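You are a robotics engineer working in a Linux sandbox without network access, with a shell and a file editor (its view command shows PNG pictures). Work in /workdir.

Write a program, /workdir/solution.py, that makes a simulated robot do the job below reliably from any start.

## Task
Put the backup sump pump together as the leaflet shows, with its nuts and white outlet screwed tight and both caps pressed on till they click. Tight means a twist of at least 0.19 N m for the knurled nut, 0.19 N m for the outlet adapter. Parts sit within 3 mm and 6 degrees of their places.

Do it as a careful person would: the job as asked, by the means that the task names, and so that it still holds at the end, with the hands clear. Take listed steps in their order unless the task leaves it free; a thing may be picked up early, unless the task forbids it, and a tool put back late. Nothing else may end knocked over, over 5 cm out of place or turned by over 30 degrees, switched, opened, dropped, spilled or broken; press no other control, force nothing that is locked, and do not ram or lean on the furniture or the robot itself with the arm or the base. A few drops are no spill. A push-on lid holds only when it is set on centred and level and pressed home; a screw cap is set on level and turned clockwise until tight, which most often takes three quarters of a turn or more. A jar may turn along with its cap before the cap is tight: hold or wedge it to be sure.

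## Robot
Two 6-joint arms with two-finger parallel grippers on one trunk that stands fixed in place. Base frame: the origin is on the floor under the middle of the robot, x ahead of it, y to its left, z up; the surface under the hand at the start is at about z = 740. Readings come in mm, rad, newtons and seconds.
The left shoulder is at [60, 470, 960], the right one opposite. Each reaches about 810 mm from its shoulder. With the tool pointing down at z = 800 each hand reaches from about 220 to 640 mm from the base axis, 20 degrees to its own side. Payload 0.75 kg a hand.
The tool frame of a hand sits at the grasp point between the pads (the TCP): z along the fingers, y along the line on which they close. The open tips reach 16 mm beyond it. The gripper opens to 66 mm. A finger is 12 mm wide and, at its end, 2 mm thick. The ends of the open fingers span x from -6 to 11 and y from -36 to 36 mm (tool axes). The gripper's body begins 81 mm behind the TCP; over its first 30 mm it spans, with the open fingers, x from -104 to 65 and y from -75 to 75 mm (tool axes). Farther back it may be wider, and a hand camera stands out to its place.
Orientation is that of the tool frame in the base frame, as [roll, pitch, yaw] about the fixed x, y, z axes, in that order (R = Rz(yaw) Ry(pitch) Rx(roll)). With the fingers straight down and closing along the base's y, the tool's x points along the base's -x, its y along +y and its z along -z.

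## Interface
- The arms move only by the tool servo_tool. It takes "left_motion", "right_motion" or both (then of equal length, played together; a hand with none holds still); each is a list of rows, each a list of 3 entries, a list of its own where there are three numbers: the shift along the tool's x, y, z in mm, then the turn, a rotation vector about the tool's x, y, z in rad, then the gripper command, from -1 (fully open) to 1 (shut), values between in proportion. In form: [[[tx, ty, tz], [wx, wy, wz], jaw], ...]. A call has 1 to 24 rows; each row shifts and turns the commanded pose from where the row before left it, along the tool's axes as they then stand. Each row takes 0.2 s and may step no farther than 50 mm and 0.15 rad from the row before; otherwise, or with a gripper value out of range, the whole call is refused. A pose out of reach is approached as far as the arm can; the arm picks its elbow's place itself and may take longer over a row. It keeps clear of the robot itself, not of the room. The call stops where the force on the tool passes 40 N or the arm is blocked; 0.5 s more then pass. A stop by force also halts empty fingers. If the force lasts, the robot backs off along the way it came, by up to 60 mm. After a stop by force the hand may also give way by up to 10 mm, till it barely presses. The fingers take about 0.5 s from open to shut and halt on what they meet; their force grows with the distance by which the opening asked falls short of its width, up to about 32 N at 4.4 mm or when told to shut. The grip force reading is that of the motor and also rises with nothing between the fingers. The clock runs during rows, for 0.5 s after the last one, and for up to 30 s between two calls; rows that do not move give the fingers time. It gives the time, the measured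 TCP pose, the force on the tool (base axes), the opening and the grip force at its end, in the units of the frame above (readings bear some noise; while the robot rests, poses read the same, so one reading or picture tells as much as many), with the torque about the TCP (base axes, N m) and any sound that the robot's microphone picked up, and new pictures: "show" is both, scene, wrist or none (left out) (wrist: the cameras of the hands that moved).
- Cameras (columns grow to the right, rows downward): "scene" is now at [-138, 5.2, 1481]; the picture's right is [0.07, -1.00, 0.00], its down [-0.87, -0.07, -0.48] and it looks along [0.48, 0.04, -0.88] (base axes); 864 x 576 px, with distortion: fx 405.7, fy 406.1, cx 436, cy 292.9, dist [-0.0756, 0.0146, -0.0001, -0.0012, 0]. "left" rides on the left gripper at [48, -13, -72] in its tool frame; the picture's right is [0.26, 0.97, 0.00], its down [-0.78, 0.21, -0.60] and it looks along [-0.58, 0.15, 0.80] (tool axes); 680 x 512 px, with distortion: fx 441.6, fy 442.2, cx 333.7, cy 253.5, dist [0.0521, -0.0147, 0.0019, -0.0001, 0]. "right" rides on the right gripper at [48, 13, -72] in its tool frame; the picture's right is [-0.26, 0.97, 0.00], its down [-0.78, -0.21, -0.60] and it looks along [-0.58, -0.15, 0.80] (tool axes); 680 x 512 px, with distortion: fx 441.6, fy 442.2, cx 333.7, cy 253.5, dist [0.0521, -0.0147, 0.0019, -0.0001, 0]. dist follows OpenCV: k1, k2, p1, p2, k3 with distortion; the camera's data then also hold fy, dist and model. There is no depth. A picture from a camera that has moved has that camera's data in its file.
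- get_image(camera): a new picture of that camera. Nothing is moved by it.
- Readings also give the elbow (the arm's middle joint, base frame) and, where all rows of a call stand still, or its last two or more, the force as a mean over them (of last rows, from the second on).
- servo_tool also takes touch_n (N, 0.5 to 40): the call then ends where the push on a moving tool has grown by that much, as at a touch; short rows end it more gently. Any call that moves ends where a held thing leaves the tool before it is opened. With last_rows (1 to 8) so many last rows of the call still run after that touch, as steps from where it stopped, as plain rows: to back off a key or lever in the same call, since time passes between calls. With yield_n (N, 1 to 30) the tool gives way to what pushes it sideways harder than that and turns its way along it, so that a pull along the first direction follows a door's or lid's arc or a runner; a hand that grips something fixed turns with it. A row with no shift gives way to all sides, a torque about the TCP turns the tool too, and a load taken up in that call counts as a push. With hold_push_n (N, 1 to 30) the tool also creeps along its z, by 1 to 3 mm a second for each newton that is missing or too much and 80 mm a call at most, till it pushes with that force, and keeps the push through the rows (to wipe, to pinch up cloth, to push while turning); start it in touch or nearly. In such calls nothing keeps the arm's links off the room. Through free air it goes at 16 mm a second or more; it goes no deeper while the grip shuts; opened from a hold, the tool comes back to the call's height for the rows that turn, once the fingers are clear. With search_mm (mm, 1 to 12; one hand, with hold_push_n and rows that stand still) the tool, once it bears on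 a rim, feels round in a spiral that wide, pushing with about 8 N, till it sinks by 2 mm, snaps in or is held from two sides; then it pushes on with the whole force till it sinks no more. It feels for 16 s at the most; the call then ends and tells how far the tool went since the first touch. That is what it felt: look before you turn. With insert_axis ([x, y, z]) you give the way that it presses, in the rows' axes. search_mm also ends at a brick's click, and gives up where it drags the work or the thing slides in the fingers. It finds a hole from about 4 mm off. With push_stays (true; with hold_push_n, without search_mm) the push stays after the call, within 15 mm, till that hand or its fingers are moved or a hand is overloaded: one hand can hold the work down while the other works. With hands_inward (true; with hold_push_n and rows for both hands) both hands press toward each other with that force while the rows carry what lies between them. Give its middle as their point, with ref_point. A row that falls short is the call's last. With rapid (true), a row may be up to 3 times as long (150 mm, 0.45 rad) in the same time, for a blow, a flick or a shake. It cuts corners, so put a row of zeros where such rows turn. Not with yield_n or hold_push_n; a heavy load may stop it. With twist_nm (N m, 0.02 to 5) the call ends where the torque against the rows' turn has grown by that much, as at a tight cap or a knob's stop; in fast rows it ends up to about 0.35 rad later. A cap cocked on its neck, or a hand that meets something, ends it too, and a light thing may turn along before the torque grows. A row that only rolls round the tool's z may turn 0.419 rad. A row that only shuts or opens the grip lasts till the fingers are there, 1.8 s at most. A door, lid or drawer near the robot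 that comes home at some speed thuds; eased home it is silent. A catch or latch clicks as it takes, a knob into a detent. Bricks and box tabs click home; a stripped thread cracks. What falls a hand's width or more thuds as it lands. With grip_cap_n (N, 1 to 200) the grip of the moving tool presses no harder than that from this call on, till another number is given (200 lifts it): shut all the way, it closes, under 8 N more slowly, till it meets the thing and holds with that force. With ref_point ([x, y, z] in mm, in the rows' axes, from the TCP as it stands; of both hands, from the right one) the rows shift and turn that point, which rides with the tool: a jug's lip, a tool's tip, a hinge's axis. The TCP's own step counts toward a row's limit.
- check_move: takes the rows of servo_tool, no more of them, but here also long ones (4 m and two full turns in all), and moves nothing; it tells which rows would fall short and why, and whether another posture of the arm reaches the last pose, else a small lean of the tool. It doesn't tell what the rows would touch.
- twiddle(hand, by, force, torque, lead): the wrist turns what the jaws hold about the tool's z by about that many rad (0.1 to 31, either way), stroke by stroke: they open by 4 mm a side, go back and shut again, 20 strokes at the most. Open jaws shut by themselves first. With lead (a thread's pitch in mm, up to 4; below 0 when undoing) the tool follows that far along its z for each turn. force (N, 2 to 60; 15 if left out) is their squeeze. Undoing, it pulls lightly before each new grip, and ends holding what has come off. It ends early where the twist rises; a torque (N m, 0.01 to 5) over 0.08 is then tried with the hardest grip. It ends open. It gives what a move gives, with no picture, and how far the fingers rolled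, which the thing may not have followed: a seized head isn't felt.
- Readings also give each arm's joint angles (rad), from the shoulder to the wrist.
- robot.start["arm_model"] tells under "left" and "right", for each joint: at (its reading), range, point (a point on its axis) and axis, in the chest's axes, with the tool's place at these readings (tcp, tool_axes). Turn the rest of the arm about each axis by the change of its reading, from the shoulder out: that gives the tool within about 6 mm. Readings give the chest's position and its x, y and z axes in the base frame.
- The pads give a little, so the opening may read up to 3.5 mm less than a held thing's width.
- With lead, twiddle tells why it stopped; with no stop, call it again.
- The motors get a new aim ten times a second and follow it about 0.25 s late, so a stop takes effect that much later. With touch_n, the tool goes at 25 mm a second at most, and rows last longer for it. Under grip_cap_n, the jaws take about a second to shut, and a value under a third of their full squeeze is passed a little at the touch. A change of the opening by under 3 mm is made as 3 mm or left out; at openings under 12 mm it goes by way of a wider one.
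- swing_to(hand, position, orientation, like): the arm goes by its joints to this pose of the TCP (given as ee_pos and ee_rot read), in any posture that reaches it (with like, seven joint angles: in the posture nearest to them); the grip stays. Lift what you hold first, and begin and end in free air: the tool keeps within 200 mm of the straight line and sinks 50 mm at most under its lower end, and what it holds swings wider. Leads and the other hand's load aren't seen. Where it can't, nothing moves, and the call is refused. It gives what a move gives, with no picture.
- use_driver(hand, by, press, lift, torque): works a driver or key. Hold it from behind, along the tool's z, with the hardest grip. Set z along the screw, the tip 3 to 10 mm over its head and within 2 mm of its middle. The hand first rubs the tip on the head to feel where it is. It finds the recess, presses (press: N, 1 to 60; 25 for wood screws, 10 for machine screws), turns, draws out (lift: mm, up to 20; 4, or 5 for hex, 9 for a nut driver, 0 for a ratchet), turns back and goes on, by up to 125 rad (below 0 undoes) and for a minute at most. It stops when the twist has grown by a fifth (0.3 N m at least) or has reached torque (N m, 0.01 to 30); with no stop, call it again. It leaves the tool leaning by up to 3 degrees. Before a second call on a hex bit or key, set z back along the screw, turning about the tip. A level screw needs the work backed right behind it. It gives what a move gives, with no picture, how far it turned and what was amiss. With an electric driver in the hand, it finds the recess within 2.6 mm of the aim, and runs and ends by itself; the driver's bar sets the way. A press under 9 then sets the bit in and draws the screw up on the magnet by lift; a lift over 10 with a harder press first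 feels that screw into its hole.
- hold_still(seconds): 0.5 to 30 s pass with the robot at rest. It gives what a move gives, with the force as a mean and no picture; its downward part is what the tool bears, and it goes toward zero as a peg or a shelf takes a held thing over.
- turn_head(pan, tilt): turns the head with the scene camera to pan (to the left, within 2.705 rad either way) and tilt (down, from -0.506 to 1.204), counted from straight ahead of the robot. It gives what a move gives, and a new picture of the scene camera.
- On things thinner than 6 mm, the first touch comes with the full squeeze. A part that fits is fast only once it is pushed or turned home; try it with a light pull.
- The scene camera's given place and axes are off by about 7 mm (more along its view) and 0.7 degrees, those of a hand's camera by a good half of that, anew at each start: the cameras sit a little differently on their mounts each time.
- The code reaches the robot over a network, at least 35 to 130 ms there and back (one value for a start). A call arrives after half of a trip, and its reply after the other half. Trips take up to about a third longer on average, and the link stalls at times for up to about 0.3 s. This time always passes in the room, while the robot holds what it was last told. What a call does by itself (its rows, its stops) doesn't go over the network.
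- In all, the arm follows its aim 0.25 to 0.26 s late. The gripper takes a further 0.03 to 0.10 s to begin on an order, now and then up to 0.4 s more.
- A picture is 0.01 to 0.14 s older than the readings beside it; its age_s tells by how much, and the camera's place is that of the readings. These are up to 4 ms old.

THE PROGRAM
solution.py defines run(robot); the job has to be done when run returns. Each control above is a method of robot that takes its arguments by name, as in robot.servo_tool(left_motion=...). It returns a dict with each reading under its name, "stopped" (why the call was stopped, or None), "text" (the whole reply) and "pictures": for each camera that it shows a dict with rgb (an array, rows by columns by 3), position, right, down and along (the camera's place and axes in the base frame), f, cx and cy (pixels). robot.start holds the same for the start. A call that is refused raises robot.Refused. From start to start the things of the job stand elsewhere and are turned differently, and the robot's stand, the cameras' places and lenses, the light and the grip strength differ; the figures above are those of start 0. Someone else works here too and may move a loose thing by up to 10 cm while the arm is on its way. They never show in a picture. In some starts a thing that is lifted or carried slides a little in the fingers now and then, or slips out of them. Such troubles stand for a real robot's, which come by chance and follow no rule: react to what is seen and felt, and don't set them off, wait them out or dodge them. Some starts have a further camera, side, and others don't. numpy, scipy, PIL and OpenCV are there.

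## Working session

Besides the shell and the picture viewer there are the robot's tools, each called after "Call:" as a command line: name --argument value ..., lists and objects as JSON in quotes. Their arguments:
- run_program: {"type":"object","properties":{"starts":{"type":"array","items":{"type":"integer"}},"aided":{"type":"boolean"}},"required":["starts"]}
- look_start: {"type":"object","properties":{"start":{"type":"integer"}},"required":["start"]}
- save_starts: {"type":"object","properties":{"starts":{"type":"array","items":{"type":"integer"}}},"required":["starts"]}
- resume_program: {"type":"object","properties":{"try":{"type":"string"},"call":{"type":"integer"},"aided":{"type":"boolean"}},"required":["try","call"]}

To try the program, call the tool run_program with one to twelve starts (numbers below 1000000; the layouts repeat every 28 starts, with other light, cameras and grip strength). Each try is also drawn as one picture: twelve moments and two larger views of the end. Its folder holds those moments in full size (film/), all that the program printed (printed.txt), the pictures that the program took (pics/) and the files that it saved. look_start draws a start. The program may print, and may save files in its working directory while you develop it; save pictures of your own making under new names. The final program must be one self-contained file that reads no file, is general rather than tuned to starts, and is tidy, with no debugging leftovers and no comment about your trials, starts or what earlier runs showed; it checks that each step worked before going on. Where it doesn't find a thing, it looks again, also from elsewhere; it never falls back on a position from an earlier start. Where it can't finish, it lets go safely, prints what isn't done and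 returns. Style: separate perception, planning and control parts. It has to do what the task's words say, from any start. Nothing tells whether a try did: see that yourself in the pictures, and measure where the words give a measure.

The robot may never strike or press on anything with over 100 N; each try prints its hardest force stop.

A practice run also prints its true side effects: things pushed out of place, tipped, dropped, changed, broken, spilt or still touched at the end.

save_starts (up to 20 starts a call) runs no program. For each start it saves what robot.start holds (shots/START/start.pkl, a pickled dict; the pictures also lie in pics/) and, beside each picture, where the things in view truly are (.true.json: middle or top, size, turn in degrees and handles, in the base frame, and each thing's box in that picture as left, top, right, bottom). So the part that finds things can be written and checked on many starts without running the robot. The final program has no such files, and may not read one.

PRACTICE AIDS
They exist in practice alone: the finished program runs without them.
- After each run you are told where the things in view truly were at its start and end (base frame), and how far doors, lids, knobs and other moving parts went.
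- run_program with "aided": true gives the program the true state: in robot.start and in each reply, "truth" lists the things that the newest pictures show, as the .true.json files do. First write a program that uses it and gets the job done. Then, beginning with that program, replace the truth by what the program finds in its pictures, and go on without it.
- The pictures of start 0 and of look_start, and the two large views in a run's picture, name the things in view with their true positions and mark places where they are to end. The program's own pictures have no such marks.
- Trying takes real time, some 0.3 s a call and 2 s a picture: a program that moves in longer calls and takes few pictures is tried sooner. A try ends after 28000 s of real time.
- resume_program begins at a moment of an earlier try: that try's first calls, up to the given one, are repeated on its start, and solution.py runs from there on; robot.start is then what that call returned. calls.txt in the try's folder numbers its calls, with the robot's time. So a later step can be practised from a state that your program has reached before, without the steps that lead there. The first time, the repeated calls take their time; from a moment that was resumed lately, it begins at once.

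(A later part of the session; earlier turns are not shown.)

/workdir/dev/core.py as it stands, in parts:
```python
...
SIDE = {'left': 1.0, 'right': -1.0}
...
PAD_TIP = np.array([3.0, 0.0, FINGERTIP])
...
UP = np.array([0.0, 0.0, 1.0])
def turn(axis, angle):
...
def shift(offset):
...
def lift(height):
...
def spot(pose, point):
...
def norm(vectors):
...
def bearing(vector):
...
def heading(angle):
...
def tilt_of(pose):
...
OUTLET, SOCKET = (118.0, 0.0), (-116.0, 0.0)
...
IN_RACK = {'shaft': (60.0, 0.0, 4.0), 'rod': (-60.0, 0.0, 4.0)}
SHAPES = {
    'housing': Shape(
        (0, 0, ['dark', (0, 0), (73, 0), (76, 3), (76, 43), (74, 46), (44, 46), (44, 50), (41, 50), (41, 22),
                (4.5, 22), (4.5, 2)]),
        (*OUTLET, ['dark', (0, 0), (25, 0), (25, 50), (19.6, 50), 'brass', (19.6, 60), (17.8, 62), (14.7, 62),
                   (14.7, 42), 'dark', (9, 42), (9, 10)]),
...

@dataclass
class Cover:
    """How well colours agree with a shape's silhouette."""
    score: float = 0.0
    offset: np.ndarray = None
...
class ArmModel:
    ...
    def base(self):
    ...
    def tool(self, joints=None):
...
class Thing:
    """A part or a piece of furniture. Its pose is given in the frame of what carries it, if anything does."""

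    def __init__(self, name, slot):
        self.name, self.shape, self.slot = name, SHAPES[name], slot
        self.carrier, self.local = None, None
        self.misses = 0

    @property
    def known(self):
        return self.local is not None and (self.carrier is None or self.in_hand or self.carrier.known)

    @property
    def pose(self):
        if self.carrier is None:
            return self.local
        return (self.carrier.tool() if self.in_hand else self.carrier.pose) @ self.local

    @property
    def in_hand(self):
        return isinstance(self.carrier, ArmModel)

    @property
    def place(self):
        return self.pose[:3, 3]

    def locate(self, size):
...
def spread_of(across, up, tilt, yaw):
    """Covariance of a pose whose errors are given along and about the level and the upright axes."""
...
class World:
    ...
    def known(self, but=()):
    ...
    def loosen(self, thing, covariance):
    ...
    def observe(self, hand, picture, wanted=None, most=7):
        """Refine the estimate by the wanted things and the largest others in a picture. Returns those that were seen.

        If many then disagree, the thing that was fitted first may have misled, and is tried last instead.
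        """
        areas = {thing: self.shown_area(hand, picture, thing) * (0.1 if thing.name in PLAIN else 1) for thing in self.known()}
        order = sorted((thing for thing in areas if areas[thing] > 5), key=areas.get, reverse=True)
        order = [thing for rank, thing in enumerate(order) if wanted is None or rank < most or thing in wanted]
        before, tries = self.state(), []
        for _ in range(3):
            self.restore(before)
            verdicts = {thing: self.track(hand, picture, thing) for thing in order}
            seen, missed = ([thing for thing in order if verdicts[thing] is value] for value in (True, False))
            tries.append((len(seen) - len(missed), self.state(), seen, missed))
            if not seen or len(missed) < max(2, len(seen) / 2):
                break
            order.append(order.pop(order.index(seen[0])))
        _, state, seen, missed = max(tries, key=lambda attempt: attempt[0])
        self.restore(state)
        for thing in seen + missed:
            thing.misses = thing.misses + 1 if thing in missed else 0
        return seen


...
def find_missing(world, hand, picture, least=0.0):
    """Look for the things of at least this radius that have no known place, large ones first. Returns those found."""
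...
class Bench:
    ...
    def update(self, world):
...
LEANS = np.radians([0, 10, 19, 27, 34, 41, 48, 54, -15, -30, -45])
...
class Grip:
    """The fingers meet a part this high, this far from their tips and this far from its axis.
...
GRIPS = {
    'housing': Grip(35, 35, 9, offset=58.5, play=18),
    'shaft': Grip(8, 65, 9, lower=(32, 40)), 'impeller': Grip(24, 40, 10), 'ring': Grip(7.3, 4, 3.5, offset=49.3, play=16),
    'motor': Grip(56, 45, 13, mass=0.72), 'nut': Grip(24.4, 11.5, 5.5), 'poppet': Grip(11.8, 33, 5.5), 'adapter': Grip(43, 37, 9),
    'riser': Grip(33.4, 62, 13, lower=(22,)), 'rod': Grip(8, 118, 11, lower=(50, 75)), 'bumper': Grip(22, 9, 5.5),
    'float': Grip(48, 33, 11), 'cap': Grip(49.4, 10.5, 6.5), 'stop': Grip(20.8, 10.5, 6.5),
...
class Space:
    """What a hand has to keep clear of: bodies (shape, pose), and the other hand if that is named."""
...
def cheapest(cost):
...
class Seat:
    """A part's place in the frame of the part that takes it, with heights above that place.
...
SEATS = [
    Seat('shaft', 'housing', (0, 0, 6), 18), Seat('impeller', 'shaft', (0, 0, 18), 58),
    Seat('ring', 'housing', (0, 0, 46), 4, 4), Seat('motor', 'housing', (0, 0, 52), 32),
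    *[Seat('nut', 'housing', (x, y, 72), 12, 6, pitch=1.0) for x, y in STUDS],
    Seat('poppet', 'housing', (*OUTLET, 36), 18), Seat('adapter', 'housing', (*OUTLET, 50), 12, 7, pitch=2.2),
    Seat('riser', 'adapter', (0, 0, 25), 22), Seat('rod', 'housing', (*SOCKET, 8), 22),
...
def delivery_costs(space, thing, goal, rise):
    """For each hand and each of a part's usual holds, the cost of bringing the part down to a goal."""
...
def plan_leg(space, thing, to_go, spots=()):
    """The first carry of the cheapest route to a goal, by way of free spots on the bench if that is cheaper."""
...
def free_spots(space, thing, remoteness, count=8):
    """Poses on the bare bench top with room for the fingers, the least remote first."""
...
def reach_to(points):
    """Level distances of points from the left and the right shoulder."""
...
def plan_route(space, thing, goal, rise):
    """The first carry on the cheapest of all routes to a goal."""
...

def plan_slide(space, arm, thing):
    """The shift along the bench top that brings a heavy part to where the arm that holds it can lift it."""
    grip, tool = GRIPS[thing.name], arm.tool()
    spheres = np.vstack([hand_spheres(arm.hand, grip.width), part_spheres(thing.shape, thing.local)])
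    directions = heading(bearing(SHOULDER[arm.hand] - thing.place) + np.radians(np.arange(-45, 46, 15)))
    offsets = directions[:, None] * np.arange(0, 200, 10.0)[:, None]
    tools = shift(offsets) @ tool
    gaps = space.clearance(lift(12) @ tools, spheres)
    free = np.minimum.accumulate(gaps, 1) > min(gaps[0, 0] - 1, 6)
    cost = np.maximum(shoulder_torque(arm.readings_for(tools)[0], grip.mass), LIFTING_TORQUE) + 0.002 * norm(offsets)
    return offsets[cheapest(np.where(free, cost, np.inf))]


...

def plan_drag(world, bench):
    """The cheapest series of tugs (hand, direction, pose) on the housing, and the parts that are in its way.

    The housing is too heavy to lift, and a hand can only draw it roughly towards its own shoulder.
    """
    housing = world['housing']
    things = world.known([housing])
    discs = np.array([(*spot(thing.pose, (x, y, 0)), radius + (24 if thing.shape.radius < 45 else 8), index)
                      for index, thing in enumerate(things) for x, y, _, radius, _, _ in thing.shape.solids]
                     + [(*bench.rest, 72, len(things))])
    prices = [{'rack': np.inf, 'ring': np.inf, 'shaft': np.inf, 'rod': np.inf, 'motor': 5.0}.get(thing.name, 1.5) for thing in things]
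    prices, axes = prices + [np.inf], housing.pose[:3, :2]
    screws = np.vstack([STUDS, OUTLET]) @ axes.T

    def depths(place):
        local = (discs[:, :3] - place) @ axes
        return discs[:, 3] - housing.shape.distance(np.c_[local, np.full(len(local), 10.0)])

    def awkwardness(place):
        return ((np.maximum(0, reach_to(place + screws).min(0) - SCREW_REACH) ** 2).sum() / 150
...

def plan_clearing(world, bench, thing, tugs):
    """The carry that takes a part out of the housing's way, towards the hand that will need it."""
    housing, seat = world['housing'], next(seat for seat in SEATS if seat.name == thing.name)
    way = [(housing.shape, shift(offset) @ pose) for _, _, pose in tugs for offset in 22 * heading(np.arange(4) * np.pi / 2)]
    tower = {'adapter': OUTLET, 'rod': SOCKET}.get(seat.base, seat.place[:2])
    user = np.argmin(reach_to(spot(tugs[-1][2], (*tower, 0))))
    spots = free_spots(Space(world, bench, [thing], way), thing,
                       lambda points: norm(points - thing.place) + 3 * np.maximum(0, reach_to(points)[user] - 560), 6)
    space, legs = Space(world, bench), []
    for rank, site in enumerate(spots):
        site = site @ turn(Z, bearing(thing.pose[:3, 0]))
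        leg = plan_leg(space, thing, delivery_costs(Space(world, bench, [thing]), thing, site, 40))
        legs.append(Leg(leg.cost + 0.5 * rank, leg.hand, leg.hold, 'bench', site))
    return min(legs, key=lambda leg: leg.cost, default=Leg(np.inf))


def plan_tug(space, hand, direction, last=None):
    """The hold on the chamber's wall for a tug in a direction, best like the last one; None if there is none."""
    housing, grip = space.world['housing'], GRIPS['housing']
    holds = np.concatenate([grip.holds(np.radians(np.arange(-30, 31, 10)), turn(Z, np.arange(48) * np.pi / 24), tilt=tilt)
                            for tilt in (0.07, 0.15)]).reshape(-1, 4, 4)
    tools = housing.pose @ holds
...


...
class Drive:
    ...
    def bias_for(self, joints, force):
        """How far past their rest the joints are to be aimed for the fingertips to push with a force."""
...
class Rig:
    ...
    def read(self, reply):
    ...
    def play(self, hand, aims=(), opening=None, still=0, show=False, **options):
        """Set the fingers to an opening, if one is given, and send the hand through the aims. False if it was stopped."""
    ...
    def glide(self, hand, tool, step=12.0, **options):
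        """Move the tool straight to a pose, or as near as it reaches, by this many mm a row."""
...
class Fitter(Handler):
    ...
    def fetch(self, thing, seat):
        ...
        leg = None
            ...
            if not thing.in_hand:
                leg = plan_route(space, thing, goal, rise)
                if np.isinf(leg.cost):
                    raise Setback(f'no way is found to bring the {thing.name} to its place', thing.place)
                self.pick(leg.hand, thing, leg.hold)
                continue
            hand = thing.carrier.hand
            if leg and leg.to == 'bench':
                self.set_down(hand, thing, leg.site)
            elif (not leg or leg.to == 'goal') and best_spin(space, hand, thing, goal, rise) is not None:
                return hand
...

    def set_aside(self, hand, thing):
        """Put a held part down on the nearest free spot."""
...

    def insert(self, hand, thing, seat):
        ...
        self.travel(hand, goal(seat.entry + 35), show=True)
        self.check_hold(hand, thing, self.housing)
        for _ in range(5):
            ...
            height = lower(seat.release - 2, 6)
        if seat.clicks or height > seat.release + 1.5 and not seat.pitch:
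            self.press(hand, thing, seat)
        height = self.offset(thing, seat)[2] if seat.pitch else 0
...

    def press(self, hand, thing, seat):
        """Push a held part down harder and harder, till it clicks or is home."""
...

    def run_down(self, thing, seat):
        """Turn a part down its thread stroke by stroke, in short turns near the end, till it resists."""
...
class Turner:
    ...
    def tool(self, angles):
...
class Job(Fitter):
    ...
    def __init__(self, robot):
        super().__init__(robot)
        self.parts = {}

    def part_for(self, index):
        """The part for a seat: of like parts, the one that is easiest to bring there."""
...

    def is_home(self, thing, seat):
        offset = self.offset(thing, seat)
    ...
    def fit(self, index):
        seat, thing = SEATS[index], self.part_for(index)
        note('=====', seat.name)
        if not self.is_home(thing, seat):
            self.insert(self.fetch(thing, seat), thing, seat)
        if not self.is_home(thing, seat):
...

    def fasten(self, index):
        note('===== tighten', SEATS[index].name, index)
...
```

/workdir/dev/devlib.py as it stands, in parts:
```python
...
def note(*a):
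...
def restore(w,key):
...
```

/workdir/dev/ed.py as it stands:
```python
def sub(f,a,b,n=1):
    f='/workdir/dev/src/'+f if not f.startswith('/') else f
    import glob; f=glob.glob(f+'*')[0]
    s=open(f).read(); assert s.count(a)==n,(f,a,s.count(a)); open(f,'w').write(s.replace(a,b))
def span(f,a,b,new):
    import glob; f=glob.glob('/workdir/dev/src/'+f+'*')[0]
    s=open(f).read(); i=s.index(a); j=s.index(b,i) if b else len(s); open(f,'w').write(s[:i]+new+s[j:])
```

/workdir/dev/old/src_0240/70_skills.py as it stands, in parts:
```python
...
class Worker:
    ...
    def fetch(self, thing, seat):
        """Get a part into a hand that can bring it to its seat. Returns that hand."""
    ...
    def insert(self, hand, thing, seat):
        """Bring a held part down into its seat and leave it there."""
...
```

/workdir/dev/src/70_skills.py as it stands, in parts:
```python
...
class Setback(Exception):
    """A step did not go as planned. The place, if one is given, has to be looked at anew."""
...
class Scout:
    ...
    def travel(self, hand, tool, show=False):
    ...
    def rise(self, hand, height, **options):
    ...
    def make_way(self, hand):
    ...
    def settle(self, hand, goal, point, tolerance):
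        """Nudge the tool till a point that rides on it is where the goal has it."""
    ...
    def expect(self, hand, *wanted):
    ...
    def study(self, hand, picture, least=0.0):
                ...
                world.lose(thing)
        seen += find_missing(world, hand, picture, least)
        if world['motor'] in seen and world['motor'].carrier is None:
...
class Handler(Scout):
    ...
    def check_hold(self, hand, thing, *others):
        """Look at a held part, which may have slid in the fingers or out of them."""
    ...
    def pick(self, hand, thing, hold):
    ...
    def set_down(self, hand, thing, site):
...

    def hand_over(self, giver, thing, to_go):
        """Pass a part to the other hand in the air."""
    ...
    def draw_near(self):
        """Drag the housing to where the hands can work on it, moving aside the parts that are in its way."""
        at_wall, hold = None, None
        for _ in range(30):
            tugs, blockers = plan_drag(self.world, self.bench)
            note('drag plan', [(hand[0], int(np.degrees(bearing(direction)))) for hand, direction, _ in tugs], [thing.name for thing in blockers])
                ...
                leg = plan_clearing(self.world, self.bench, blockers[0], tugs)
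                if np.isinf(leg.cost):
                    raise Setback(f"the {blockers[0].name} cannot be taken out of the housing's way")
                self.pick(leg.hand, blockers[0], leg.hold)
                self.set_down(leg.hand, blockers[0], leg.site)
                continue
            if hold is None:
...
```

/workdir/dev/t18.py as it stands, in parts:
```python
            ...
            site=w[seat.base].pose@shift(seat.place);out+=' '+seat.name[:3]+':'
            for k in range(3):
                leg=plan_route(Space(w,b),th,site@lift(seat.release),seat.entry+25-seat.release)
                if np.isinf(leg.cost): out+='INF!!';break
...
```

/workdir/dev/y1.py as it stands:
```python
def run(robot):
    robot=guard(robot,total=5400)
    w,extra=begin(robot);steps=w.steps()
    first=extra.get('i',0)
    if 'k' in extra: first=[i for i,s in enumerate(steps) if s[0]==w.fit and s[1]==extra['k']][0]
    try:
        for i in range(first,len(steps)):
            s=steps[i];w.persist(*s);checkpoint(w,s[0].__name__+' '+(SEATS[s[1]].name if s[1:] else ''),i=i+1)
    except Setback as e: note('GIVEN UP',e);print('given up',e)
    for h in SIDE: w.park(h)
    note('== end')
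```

```bash
cd /workdir/dev; W=200 ./lg 039_start3 | grep -E "press|HEARD|lowered|rests|TRUE" | tail -42
```

```text
1446.5   press 4 F [-1.6, 1.2, 15.8] foot [-1.2  0.8  1.8] w 46.4 clicks 0
1447.7   press 8 F [-0.3, -0.6, 18.7] foot [-1.2  0.8  1.8] w 46.4 clicks 0
1448.9   press 12 F [-2.5, 1.5, 21.3] foot [-1.2  0.7  1.6] w 46.4 clicks 0
1450.1   press 16 F [-3.9, 0.8, 22.2] foot [-1.1  0.6  0.2] w 46.4 clicks 0
1453.9   rests [ 0.2  0.2  1.5 -0.1  0.   0. ]
1453.9    TRUE float rod in housing [-116.2   -1.5    8. ] foot [748.0, 883.0] tilt 0 yaw 77.0
1453.9    TRUE float in housing [-115.3   -0.5   44. ] foot [784.0, 834.0] tilt 0 yaw -71.0
1492.3   lowered 2 [-0.3  0.5  1.7 -0.2  0.2 -0.1] [0.7, -0.8, 3.4]
1492.3    TRUE pump motor in housing [-0.7 -0.6 52. ] foot [792.0, 865.0] tilt 0 yaw -94.0
1492.3    TRUE terminal cap in housing [ -1.   -0.5 116. ] foot [855.0, 877.0] tilt 1 yaw -173.0
1494.0   press 4 F [-5.0, 4.0, 6.9] foot [-0.8 -0.3  0.9] w 48.8 clicks 0
1495.2   press 8 F [-4.4, 3.4, 11.2] foot [-0.7 -0.3  0.6] w 48.6 clicks 0
1496.4   press 12 F [1.1, -3.1, 16.8] foot [-0.7  0.2  0.3] w 48.6 clicks 0
1497.6   HEARD heard: snap
1497.6   press 16 F [0.2, -1.6, 17.7] foot [-0.2  0.1 -1.2] w 48.8 clicks 0
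1498.8   press 20 F [4.6, -5.2, 25.2] foot [-0.2  0.1 -1.3] w 48.8 clicks 0
1500.0   press 24 F [1.3, -2.8, 26.1] foot [-0.2  0.1 -1.3] w 48.8 clicks 0
1501.2   press 28 F [-2.4, -0.4, 28.4] foot [-0.2  0.  -1.3] w 48.8 clicks 0
1503.4   press 32 F [-4.6, 4.2, 0.0] foot [-0.3  0.1 -0.9] w 48.8 clicks 0
1505.6   rests [-0.2  0.1 -0.7 -0.3  1.3 -0. ]
1505.6    TRUE pump motor in housing [-0.7 -0.6 52. ] foot [792.0, 865.0] tilt 0 yaw -94.0
1505.6    TRUE terminal cap in housing [ -1.   -0.5 114. ] foot [854.0, 874.0] tilt 0 yaw -173.0
1528.8   lowered 3 [ 0.1 -0.6  4.2 -0.1 -0.3 -0.2] [1.5, -1.9, 7.6]
1528.8    TRUE float rod in housing [-116.3   -0.5    7.5] foot [748.0, 883.0] tilt 1 yaw 77.0
1528.8    TRUE float stop in housing [-115.3   -0.5  134. ] foot [874.0, 893.0] tilt 0 yaw 80.0
1530.2   lowered 2 [ 0.1 -0.6  4.1 -0.1 -0.3 -0.2] [-1.1, 0.4, 8.4]
1530.2    TRUE float rod in housing [-116.3   -0.5    8. ] foot [748.0, 883.0] tilt 0 yaw 77.0
1530.2    TRUE float stop in housing [-115.3   -0.5  134. ] foot [874.0, 893.0] tilt 0 yaw 80.0
1531.8   press 4 F [3.5, -2.2, 13.6] foot [-1.   0.4  3.8] w 19.8 clicks 0
1533.0   HEARD heard: snap
1533.0   press 8 F [2.9, -3.6, 16.8] foot [-1.6 -0.1  2.7] w 19.8 clicks 0
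1534.2   press 12 F [2.2, -2.1, 18.5] foot [-2.5 -0.3  1.2] w 19.6 clicks 0
1535.4   press 16 F [-4.5, 3.6, 20.3] foot [-2.2  0.1 -0.3] w 19.1 clicks 0
1536.6   press 20 F [0.3, -1.5, 26.5] foot [-3.4  0.2 -0.9] w 19.1 clicks 0
1537.8   press 24 F [1.0, -2.2, 20.5] foot [ -1.8  -1.4 -10.1] w 18.7 clicks 0
1539.0   press 28 F [1.9, -2.3, 16.2] foot [ -0.2  -3.9 -18.9] w 15.6 clicks 0
1540.2   press 32 F [4.8, -4.4, 20.1] foot [ -0.7  -5.1 -19.6] w 15.6 clicks 0
1541.4   press 36 F [1.0, -0.7, 22.1] foot [ -1.1  -5.5 -21.2] w 15.4 clicks 0
1542.6   press 40 F [4.5, -4.8, 18.1] foot [  1.   -6.5 -30.8] w 13.2 clicks 0
1546.2   rests [-0.5 -0.4  1.9  0.3 -0.1 -0. ]
1546.2    TRUE float rod in housing [-116.2   -1.5    8. ] foot [748.0, 883.0] tilt 0 yaw 71.0
1546.2    TRUE float stop in housing [-116.2   -1.5  133. ] foot [873.0, 892.0] tilt 0 yaw 70.0
```

```bash
cd /workdir/dev; python - <<'E'
from ed import *
sub('50',"'shaft': Grip(8, 65, 9, lower=(32, 40)),","'shaft': Grip(8, 68, 7, play=18, lower=(28,)),")
# riders vouch for what carries them
sub('40',"""    @property
    def place(self):
        return self.pose[:3, 3]
""","""    @property
    def place(self):
        return self.pose[:3, 3]

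    @property
    def loose(self):
        return self.carrier is None and self.name not in ('housing', 'rack')

    def with_carriers(self):
        return [self] + (self.carrier.with_carriers() if isinstance(self.carrier, Thing) else [])
""")
sub('40',"""        self.restore(state)
        for thing in seen + missed:
            thing.misses = thing.misses + 1 if thing in missed else 0
        return seen""","""        self.restore(state)
        seen = {carrier for thing in seen for carrier in thing.with_carriers()}
        for thing in seen.union(missed):
            thing.misses = 0 if thing in seen else thing.misses + 1
        return seen""")
sub('70',"        seen += find_missing(world, hand, picture, least)","        seen.update(find_missing(world, hand, picture, least))")
# clearing
span('50','def plan_clearing(','def plan_tug(','''def plan_removal(world, bench, thing, reserved, user):
    """The carry that takes a part to a near spot that is clear of reserved bodies and that a hand reaches easily."""
    spots = free_spots(Space(world, bench, [thing], reserved), thing,
                       lambda points: norm(points - thing.place) + 3 * np.maximum(0, reach_to(points)[user] - 560), 6)
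    space, legs = Space(world, bench), []
    for rank, site in enumerate(spots):
        site = site @ turn(Z, bearing(thing.pose[:3, 0]))
        leg = plan_leg(space, thing, delivery_costs(Space(world, bench, [thing]), thing, site, 40))
        legs.append(Leg(leg.cost + 0.5 * rank, leg.hand, leg.hold, 'bench', site))
    return min(legs, key=lambda leg: leg.cost, default=Leg(np.inf))


def plan_clearing(world, bench, thing, tugs):
    """The carry that takes a part out of the housing's way, towards the hand that will need it."""
    seat = next(seat for seat in SEATS if seat.name == thing.name)
    way = [(SHAPES['housing'], shift(offset) @ pose) for _, _, pose in tugs for offset in 22 * heading(np.arange(4) * np.pi / 2)]
    tower = {'adapter': OUTLET, 'rod': SOCKET}.get(seat.base, seat.place[:2])
    return plan_removal(world, bench, thing, way, np.argmin(reach_to(spot(tugs[-1][2], (*tower, 0)))))


''')
sub('50',"def plan_drag(world, bench):","def plan_drag(world, bench, stuck=()):")
sub('50',"""    prices = [{'rack': np.inf, 'ring': np.inf, 'shaft': np.inf, 'rod': np.inf, 'motor': 5.0}.get(thing.name, 1.5) for thing in things]
""","""    prices = [np.inf if thing in stuck or thing.name in ('rack', 'ring', *IN_RACK) else 1.5 + 5 * GRIPS[thing.name].mass
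              for thing in things]
""")
sub('70',"""        at_wall, hold = None, None
        for _ in range(30):
            tugs, blockers = plan_drag(self.world, self.bench)""","""        at_wall, hold, stuck = None, None, []
        for _ in range(30):
            tugs, blockers = plan_drag(self.world, self.bench, stuck)""")
sub('70',"""                if np.isinf(leg.cost):
                    raise Setback(f"the {blockers[0].name} cannot be taken out of the housing's way")
                self.pick(leg.hand, blockers[0], leg.hold)
                self.set_down(leg.hand, blockers[0], leg.site)
                continue""","""                if np.isinf(leg.cost):
                    stuck.append(blockers[0])
                else:
                    self.shift_part(blockers[0], leg)
                continue""")
sub('70',"""    def hand_over(self, giver, thing, to_go):""","""    def shift_part(self, thing, leg):
        self.pick(leg.hand, thing, leg.hold)
        self.set_down(leg.hand, thing, leg.site)

    def hand_over(self, giver, thing, to_go):""")
sub('50',"""

@dataclass
class Leg:""","""SPARE_HOLE = Seat('rod', 'rack', IN_RACK['shaft'], 18)


@dataclass
class Leg:""")
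sub('50',"""def plan_slide(""","""def find_hindrance(world, bench, thing, goal, rise, cost):
    \"\"\"The neighbour without which a part's route would cost much less; None if there is none.\"\"\"
    neighbours = sorted((other for other in world.known([thing]) if other.loose), key=lambda other: norm(other.place - thing.place))
    return next((other for other in neighbours[:3]
                 if plan_route(Space(world, bench, [other]), thing, goal, rise).cost < cost - 12), None)


def plan_push(space, thing):
    \"\"\"The hand, and its pose in a part's frame, whose shut fingertips best press on the part's top.\"\"\"
    holds = Grip(0, thing.shape.height, 0).holds(LEANS[:6])
    cost = np.array([space.cost(hand, thing.pose @ holds, 0, 30) + 4 * tilt_of(holds @ turn(Y, np.pi)) for hand in SIDE])
    best = cheapest(cost)
    return (list(SIDE)[best[0]], holds[best[1:]]) if np.isfinite(cost[best]) else (None, None)


def plan_slide(""")
sub('80',"""                leg = plan_route(space, thing, goal, rise)
                if np.isinf(leg.cost):
                    raise Setback(f'no way is found to bring the {thing.name} to its place', thing.place)
                self.pick(leg.hand, thing, leg.hold)
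                continue""","""                leg = plan_route(space, thing, goal, rise)
                hindrance = leg.cost > 21 and find_hindrance(self.world, self.bench, thing, goal, rise, leg.cost)
                if hindrance:
                    self.remove(hindrance, thing)
                elif np.isinf(leg.cost):
                    raise Setback(f'no way is found to bring the {thing.name} to its place', thing.place)
                else:
                    self.pick(leg.hand, thing, leg.hold)
                continue""")
sub('80',"""    def set_aside(self, hand, thing):""","""    def remove(self, hindrance, thing):
        \"\"\"Move a part that keeps the fingers from another. The rod goes into the rack's other hole.\"\"\"
        if hindrance.name == 'rod':
            return self.insert(self.fetch(hindrance, SPARE_HOLE), hindrance, SPARE_HOLE)
        reserved = [(SHAPES['motor'], thing.pose)]
        leg = plan_removal(self.world, self.bench, hindrance, reserved, np.argmin(reach_to(hindrance.place)))
        if np.isinf(leg.cost):
            raise Setback(f'the {hindrance.name} cannot be taken away from the {thing.name}', thing.place)
        self.shift_part(hindrance, leg)

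    def set_aside(self, hand, thing):""")
sub('80',"self.check_hold(hand, thing, self.housing)","self.check_hold(hand, thing, base.with_carriers()[-1])")
sub('80',"""        if seat.clicks or height > seat.release + 1.5 and not seat.pitch:
            self.press(hand, thing, seat)""","""        if seat.clicks or height > seat.release + 3 and not seat.pitch:
            self.press(hand, thing, 20 if seat.clicks else 8)""")
span('80','    def press(','    def run_down(','''    def press(self, hand, thing, most):
        """Push down on a part harder and harder, till it clicks or the force has grown by the most that is given."""
        rig, arm, drive = self.rig, self.arms[hand], self.rig.drives[hand]
        aim, joints, clicks = drive.aim, arm.joints, rig.clicks
        for force in range(4, most + 1, 4):
            done = rig.play(hand, [aim + drive.bias_for(joints, -push * UP) for push in (force - 2, force)], still=1)
            note('  press', force, 'F', rig.reply[hand + '_ft_force'], 'tip', spot(arm.tool(), PAD_TIP), 'w', arm.width, 'clicks', rig.clicks - clicks)
            if not done or rig.clicks > clicks:
                break
        if done:
            rig.play(hand, np.linspace(drive.aim, aim, 4)[1:])

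    def push_home(self, thing):
        """Press a part that sits on its seat down with the shut fingertips."""
        hand, hold = plan_push(self.space(thing), thing)
        if hand is None:
            raise Setback(f'the fingers have no room to press on the {thing.name}')
        self.make_way(hand)
        self.rig.drives[hand].opening = 30
        self.travel(hand, lift(35) @ thing.pose @ hold, show=True)
        self.expect(hand, thing)
        self.rig.glide(hand, lift(10) @ thing.pose @ hold, 8, still=1, show=True)
        self.expect(hand, thing)
        self.rig.play(hand, opening=0)
        self.settle(hand, lift(6) @ thing.pose @ hold, PAD_TIP, 1.0)
        self.rig.glide(hand, lift(-1) @ thing.pose @ hold, 3, free=False)
        self.press(hand, thing, 48)
        self.rise(hand, 10)
        self.world.loosen(thing, spread_of(0.2, 3.0, 0.01, 0.01))
        self.rise(hand, 20, opening=30, still=1, show=True)
        self.expect(hand, thing)

''')
span('80','    def is_home(','    def fasten(','''    def is_on(self, thing, seat):
        """Whether a part has gone into or onto its seat, if not all the way."""
        offset = self.offset(thing, seat)
        return thing.carrier is self.world[seat.base] and norm(offset[:2]) < 2.5 and offset[2] < max(seat.entry - 3, seat.release + 3)

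    def is_home(self, thing, seat):
        return self.is_on(thing, seat) and self.offset(thing, seat)[2] < (seat.release + 3 if seat.pitch else 2.5)

    def fit(self, index):
        seat, thing = SEATS[index], self.part_for(index)
        note('=====', seat.name)
        if not self.is_home(thing, seat):
            self.insert(self.fetch(thing, seat), thing, seat)
        unclicked = seat.clicks and self.rig.clicks == self.clicks_before.setdefault(index, self.rig.clicks)
        if self.is_on(thing, seat) and not seat.pitch and (unclicked or not self.is_home(thing, seat)):
            self.push_home(thing)
        if not self.is_home(thing, seat):
            raise Setback(f'the {thing.name} is not home', thing.place)
        if seat.pitch:
            self.run_down(thing, seat)

''')
sub('80',"""        note('=====', seat.name)
        if not self.is_home(thing, seat):""","""        note('=====', seat.name)
        clicks = self.clicks_before.setdefault(index, self.rig.clicks)
        if not self.is_home(thing, seat):""")
sub('80',"unclicked = seat.clicks and self.rig.clicks == self.clicks_before.setdefault(index, self.rig.clicks)","unclicked = seat.clicks and self.rig.clicks == clicks")
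sub('80',"        self.parts = {}\n","        self.parts, self.clicks_before = {}, {}\n")
E
grep -n "seen" src/70_skills.py devlib.py | head -30; python build.py; sed -i 's/                leg=plan_route(Space(w,b),th,site@lift(seat.release),seat.entry+25-seat.release)/                leg=plan_route(Space(w,b),th,site@lift(seat.release),seat.entry+25-seat.release)\n                hi=leg.cost>21 and find_hindrance(w,b,th,site@lift(seat.release),seat.entry+25-seat.release,leg.cost)\n                if hi:\n                    out+="{%s %.0f}"%(hi.name,leg.cost)\n                    if hi.name=="rod": S=w["rack"].pose@shift(SPARE_HOLE.place);l=plan_route(Space(w,b),hi,S,43);out+="{%s%.0f}"%(l.to,l.cost);w.put(hi,S,np.eye(6),w["rack"]);continue/' t18.py; sed -i 's/for k in range(3):/for k in range(4):/' t18.py; (OMP_NUM_THREADS=1 python t18.py all $(seq 0 13) > /tmp/a.txt &  OMP_NUM_THREADS=1 python t18.py all $(seq 14 27) > /tmp/b.txt; wait); cat /tmp/a.txt /tmp/b.txt
```

```text
src/70_skills.py:64:        seen = self.world.observe(hand, picture, wanted)
src/70_skills.py:65:        unseen = [thing for thing in wanted if thing not in seen and not self.world.regain(hand, picture, thing)]
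src/70_skills.py:66:        snap(self, hand, picture, seen, [thing for thing in wanted if thing not in seen and thing not in unseen])
src/70_skills.py:67:        return unseen
src/70_skills.py:71:            raise Setback(f'the {thing.name} is not seen where it should be', thing.place)
src/70_skills.py:77:        seen = world.observe(hand, world.develop(hand, picture))
src/70_skills.py:82:        seen.update(find_missing(world, hand, picture, least))
src/70_skills.py:83:        if world['motor'] in seen and world['motor'].carrier is None:
src/70_skills.py:85:        snap(self, hand, picture, seen)
src/70_skills.py:170:        for unseen in self.look(hand, thing, *others):
src/70_skills.py:171:            if unseen is thing or unseen.misses:
src/70_skills.py:172:                raise Setback(f'the {unseen.name} is not seen where it should be', unseen.place)
devlib.py:19:def snap(w,hand,pic,seen,regained=()):
devlib.py:26:        for p in uv[::2]: cv2.circle(im,tuple(np.rint(p*4).astype(int)),3,(0,255,0) if kn[k] in seen else (255,255,0) if kn[k] in regained else (0,0,255),-1,cv2.LINE_AA,2)
devlib.py:30:    note('    pic',DEV['n'],hand,'seen',*[t.name for t in seen],'| miss',*[f'{t.name}{t.misses}' for t in kn if t.misses])
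0 [445. -24.] -> [376.  64.]  [nut left 0.1] l127 l127 l127 l127 0.6s
     sha:r18=1 imp:l0=0 rin:l0=19 mot:l27=7 nut:r10=1(l115/0) nut:r40=3(l120/0) nut:l0=0(l105/0) pop:r40=5 ada:r40=3(l140/0) ris:r44=3 rod:r0=0 bum:r27=4 flo:r0=0 cap:l10=1 sto:r0=0 1s
1 [476.  40.] -> [418. 100.]  l134 l134 l134 0.2s
     sha:r27=3 imp:l0=0 rin:l0=19 mot:l44=6 nut:l0=0(l120/0) nut:r0>l0=0(l100/0) nut:r10=1(l120/0) pop:r0=2 ada:r0=1(r140/0) ris:r10=1 rod:r44H11 bum:l14=4 flo:l0=0 cap:l40=5 sto:l29=3 2s
2 [524. 112.] -> [427. 160.]  [bumper left 0.8] l168 l167 l139 l139 0.6s
     sha:r44=5 imp:l0=0 rin:l0=19 mot:l10=2 nut:l29=3(l120/0) nut:l0=0(l100/0) nut:l18=1(l120/0) pop:l18=3 ada:r18=2(l140/0) ris:r18=3 rod:r44H11 bum:l14=4 flo:r0>l0=0 cap:l0=1 sto:r0>l0=0 3s
3 [414.  86.] -> [414.  86.]  0.0s
     sha:r27=2 imp:l0=0 rin:l0=19 mot:l29=4 nut:l0=1(l120/0) nut:r0>l0=0(l100/0) nut:l0=0(l120/0) pop:r10=2 ada:r0=0(r140/0) ris:r0=0 rod:r44H11 bum:r0>l27=3 flo:r18>l0=0 cap:l0=1 sto:l14=1 3s
4 [546. 139.] -> [494. 202.]  l119 l120 l148 0.2s
     sha:r44H15 imp:l0=0 rin:l0=19 mot:l18=3 nut:l40=3(l120/0) nut:l27=2(l100/0) nut:l34=3(l120/0) pop:r40=5 ada:l10=1(l140/0) ris:r44=3 rod:r44H11 bum:r0>l27=3 flo:r0>l0=0 cap:l0=1 sto:l27=2 3s
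5 [516. 117.] -> [450. 168.]  [nut left 0.5] l142 l142 l142 0.5s
     sha:r54=9 imp:l0=0 rin:l0=19 mot:l18=3 nut:l34=3(l120/0) nut:l0=0(l100/0) nut:l0=0(l120/0) pop:r29=4 ada:r34=2(l140/0) ris:l18=1 rod:r44H11 bum:r0>l27=3 flo:r0>l0=0 cap:l27=3 sto:l34=3 3s
6 [513.  69.] -> [450. 125.]  [nut left 0.5] l138 l138 l138 0.5s
     sha:r44=4 imp:l0=0 rin:l0=19 mot:l27=7 nut:l27=2(l100/0) nut:l10=1(l120/0) nut:l0=0(l120/0) pop:{rod inf}{goal3}r34>l0=2 ada:r0>l0=0(l140/0) ris:r0>l0=0 rod:r44=3 bum:l27=3 flo:r27=2 cap:l0=1 sto:l18=1 2s
7 [526.  72.] -> [441. 145.]  l139 l139 l139 l139 0.3s
     sha:r44=4 imp:l0=0 rin:l0=19 mot:l14=14 nut:l0=0(l120/0) nut:l10=0(l100/0) nut:r27=2(l120/0) pop:r18=3 ada:r18=2(l140/0) ris:r18=1 rod:r44H11 bum:r27>l14=4 flo:r0>l0=0 cap:l0=1 sto:l34=3 3s
8 [505. 120.] -> [439. 172.]  [nut left 0.4] l141 l141 l141 0.5s
     sha:r54=8 imp:l0=0 rin:l0=19 mot:l10=3 nut:l0=0(l120/0) nut:l34=3(l100/0) nut:r34=3(l120/0) pop:l10=2 ada:r27=2(l140/0) ris:r27=2 rod:r44H11 bum:l40=6 flo:r0>l0=0 cap:l0=1 sto:l10=1 2s
9 [520. 141.] -> [470. 162.]  l144 l170 0.1s
     sha:r54=10 imp:l0=0 rin:l0=19 mot:l0=5 nut:l0=0(l100/0) nut:l0=0(l120/0) nut:l27=2(l120/0) pop:r0>l0=2 ada:l0=0(l140/0) ris:r0>l0=0 rod:r29=2 bum:r27=3 flo:r27=2 cap:l0=1 sto:l18=1 2s
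10 [578.  56.] -> [404. 137.]  [bumper left 0.8] [nut left 0.0] [nut left 0.6] [nut left 0.4] l141 l141 l141 l167 l166 l164 l163 1.7s
     sha:r34=3 imp:l0=0 rin:l0=19 mot:l29=7 nut:l0=0(l120/0) nut:l14=1(l100/0) nut:l10=0(l120/0) pop:r10=2 ada:r10=1(l140/0) ris:l18=1 rod:r44H12 bum:l14=4 flo:r0>l10=1 cap:l44=9 sto:r18>l0=0 3s
11 [510. 148.] -> [487. 164.]  l144 0.1s
     sha:r54H16 imp:l0=0 rin:l0=19 mot:l0=8 nut:l10=1(l120/0) nut:l0=0(l100/0) nut:l0=0(l120/0) pop:r27=4 ada:r40=4(l140/0) ris:l27=2 rod:r44H11 bum:r27>l27=3 flo:r0>l0=0 cap:l0=1 sto:r0>l0=0 3s
12 [572.   9.] -> [481. 138.]  [nut left 0.0] [stop left 0.4] l112 l139 l165 l111 l113 l114 1.5s
     sha:r44=7 imp:l0=0 rin:l0=19 mot:l27=9 nut:r40=3(l100/0) nut:r40=5(l80/10) nut:l0=0(l120/0) pop:r0>l0=2 ada:r0>l0=0(l140/0) ris:r0>l0=0 rod:r29=2 bum:r27=3 flo:l27=1 cap:l34=4 sto:l18=2 2s
13 [522.  20.] -> [408.  33.]  [adapter right 0.2] r-159 r-132 l130 l156 l155 1.2s
     sha:r10=1 imp:l0=0 rin:l0=19 mot:l27=7 nut:l27=2(l120/0) nut:l0=0(l100/0) nut:r18=1(r100/0) pop:r18=3 ada:r0=0(r140/0) ris:r10=1 rod:r44=3 bum:r44=6 flo:r34=2 cap:l0=1 sto:r34=3 1s
14 [523.  28.] -> [430.  85.]  l136 l162 l135 l161 0.4s
     sha:r27=2 imp:l0=0 rin:l0=19 mot:l44=8 nut:l10=0(l120/0) nut:r44=4(l100/0) nut:r10=1(l120/0) pop:r40=5 ada:r0=1(r140/0) ris:r34=3 rod:r44H11 bum:l14=4 flo:r10>l0=0 cap:l0=1 sto:r0>l0=0 3s
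15 [524.  93.] -> [453. 135.]  [nut left 0.0] l140 l140 l166 0.5s
     sha:r44=4 imp:l0=0 rin:l0=18 mot:l44=10 nut:l0=0(l120/0) nut:l0=0(l100/0) nut:l0=0(l120/0) pop:r18=3 ada:r18=2(l140/10) ris:r18=1 rod:r44H11 bum:l27=3 flo:r18>l0=0 cap:l0=1 sto:r0>l0=0 3s
16 [583. -45.] -> [382.  28.]  [nut left 0.4] [nut right 1.6] [nut left 0.2] [stop left 2.4] r-166 r-165 r-164 r-163 l127 l127 l127 l127 l153 3.9s
     sha:r18=1 imp:l0=0 rin:l0=18 mot:l27=11 nut:r18=2(l80/10) nut:l0=0(l100/0) nut:l0=0(l120/0) pop:r0=2 ada:r14=1(r140/0) ris:r0=0 rod:r44=3 bum:r40>l34=4 flo:r29>l27=4 cap:l44=9 sto:l0=0 2s
17 [509.  49.] -> [442.  96.]  l136 l136 l162 0.2s
     sha:r34=3 imp:l0=0 rin:l0=19 mot:l27=7 nut:l10=0(l120/0) nut:r0>l0=0(l100/0) nut:l0=0(l120/0) pop:r10=2 ada:r10=1(r140/0) ris:r10=1 rod:r44H11 bum:r40>l27=3 flo:r10>l18=1 cap:l0=1 sto:r0>l0=0 3s
18 [503.  95.] -> [457. 163.]  [bumper left 0.9] l113 l114 l142 0.5s
     sha:r54=8 imp:l18=1 rin:l0=19 mot:l18=3 nut:l18=1(l120/0) nut:l0=1(l100/0) nut:r34=2(l120/0) pop:l10=2 ada:r27=2(l140/0) ris:r29=2 rod:r44H11 bum:l14=4 flo:r40>l0=0 cap:l0=1 sto:l0=0 2s
19 [502.  87.] -> [432. 131.]  l139 l139 l165 0.2s
     sha:r44=4 imp:l0=0 rin:l0=19 mot:l14=13 nut:l0=1(l120/0) nut:l34=3(l100/0) nut:l0=0(l120/0) pop:r10=3 ada:r40=4(l140/0) ris:r18=1 rod:r44H11 bum:r0>l27=3 flo:r0>l0=0 cap:l0=1 sto:l0=0 3s
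20 [595.  62.] -> [478. 156.]  l168 l167 l166 l113 l114 l115 0.4s
     sha:r54=10 imp:l0=0 rin:l0=19 mot:l27=7 nut:l10=1(l120/0) nut:l27=2(l100/0) nut:l0=0(l120/0) pop:{rod inf}{goal3}r34=4 ada:r27=2(l140/10) ris:r29=2 rod:r44H12 bum:r0>l27=3 flo:r10>l0=0 cap:l34=4 sto:l0=0 3s
21 [603. 105.] -> [465. 130.]  [nut left 0.0] l172 l170 l169 l168 l167 0.5s
     sha:r44=4 imp:l0=0 rin:l0=19 mot:l27=8 nut:l10=0(l120/0) nut:r18>l0=0(l100/0) nut:l0=0(l120/0) pop:r18=3 ada:r27=2(l100/10) ris:r29=2 rod:r44H11 bum:l40=5 flo:r0>l0=0 cap:l10=2 sto:r0>l0=0 3s
22 [629. 106.] -> [480. 174.]  [nut left 0.2] [nut left 0.0] [nut left 0.0] l147 l147 l147 l173 l172 l144 1.2s
     sha:r54H20 imp:l0=0 rin:l0=18 mot:l44=12 nut:l0=0(l120/0) nut:l0=0(l100/0) nut:l0=0(l120/0) pop:{rod inf}{goal5}r48=9 ada:r27=2(l140/0) ris:r44=3 rod:r54H14 bum:r18>l27=3 flo:r10>l27=2 cap:l34=4 sto:l18=2 3s
23 [518. 146.] -> [473. 178.]  [bumper left 1.1] l144 l144 0.4s
     sha:r44H16 imp:l0=0 rin:l0=19 mot:l18=3 nut:l0=0(l120/0) nut:l0=0(l100/0) nut:r40=3(l120/0) pop:l10=2 ada:r29=3(l140/0) ris:l18=1 rod:r44H11 bum:l44=4 flo:r10>l0=0 cap:l0=1 sto:r27>l0=0 3s
24 [449.  92.] -> [409. 131.]  l135 l135 0.2s
     sha:r34=4 imp:l27=2 rin:l0=19 mot:l29=5 nut:r40>l0=0(l100/0) nut:l10=1(l120/0) nut:r44=3(l120/0) pop:l40=6 ada:r0>l0=0(l140/0) ris:r0>l10=0 rod:r29=2 bum:r27=3 flo:r27=2 cap:l0=1 sto:r27=2 2s
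25 [484.  49.] -> [454.  95.]  l109 l136 0.2s
     sha:r34=3 imp:l0=0 rin:l0=19 mot:l44=8 nut:l10=1(l75/0) nut:r44=5(l100/0) nut:l0=1(l120/0) pop:r10=3 ada:r10=1(r140/10) ris:r14=1 rod:r44H11 bum:r34>l27=3 flo:r40>l0=0 cap:l0=1 sto:r0>l0=0 3s
26 [583.  38.] -> [455.  84.]  [riser right 0.0] [nut left 0.0] l166 l165 l164 r-129 l108 l135 1.4s
     sha:r29=3 imp:l0=0 rin:l0=19 mot:l34=16 nut:l10=1(l75/10) nut:l0=0(l100/0) nut:l0=0(l120/0) pop:r54=7 ada:r10=1(r140/0) ris:r10=0 rod:r44H12 bum:r34>l27=3 flo:r0>l18=1 cap:l0=1 sto:r0>l0=0 3s
27 [485. 159.] -> [463. 176.]  l143 0.1s
     sha:l48=6 imp:l0=0 rin:l0=19 mot:l27=4 nut:l10=1(l120/0) nut:l0=0(l100/0) nut:l10=1(l120/0) pop:l10=2 ada:l0=1(l140/0) ris:r29=3 rod:r44H12 bum:r10>l27=3 flo:r0>l0=0 cap:l18=2 sto:r0>l0=0 3s
```

```bash
cd /workdir/dev; python build.py y1.py; python -c "import ast;ast.parse(open('/workdir/solution.py').read())"; python -m pyflakes core.py 2>/dev/null | head
```

```text
(no output)
```

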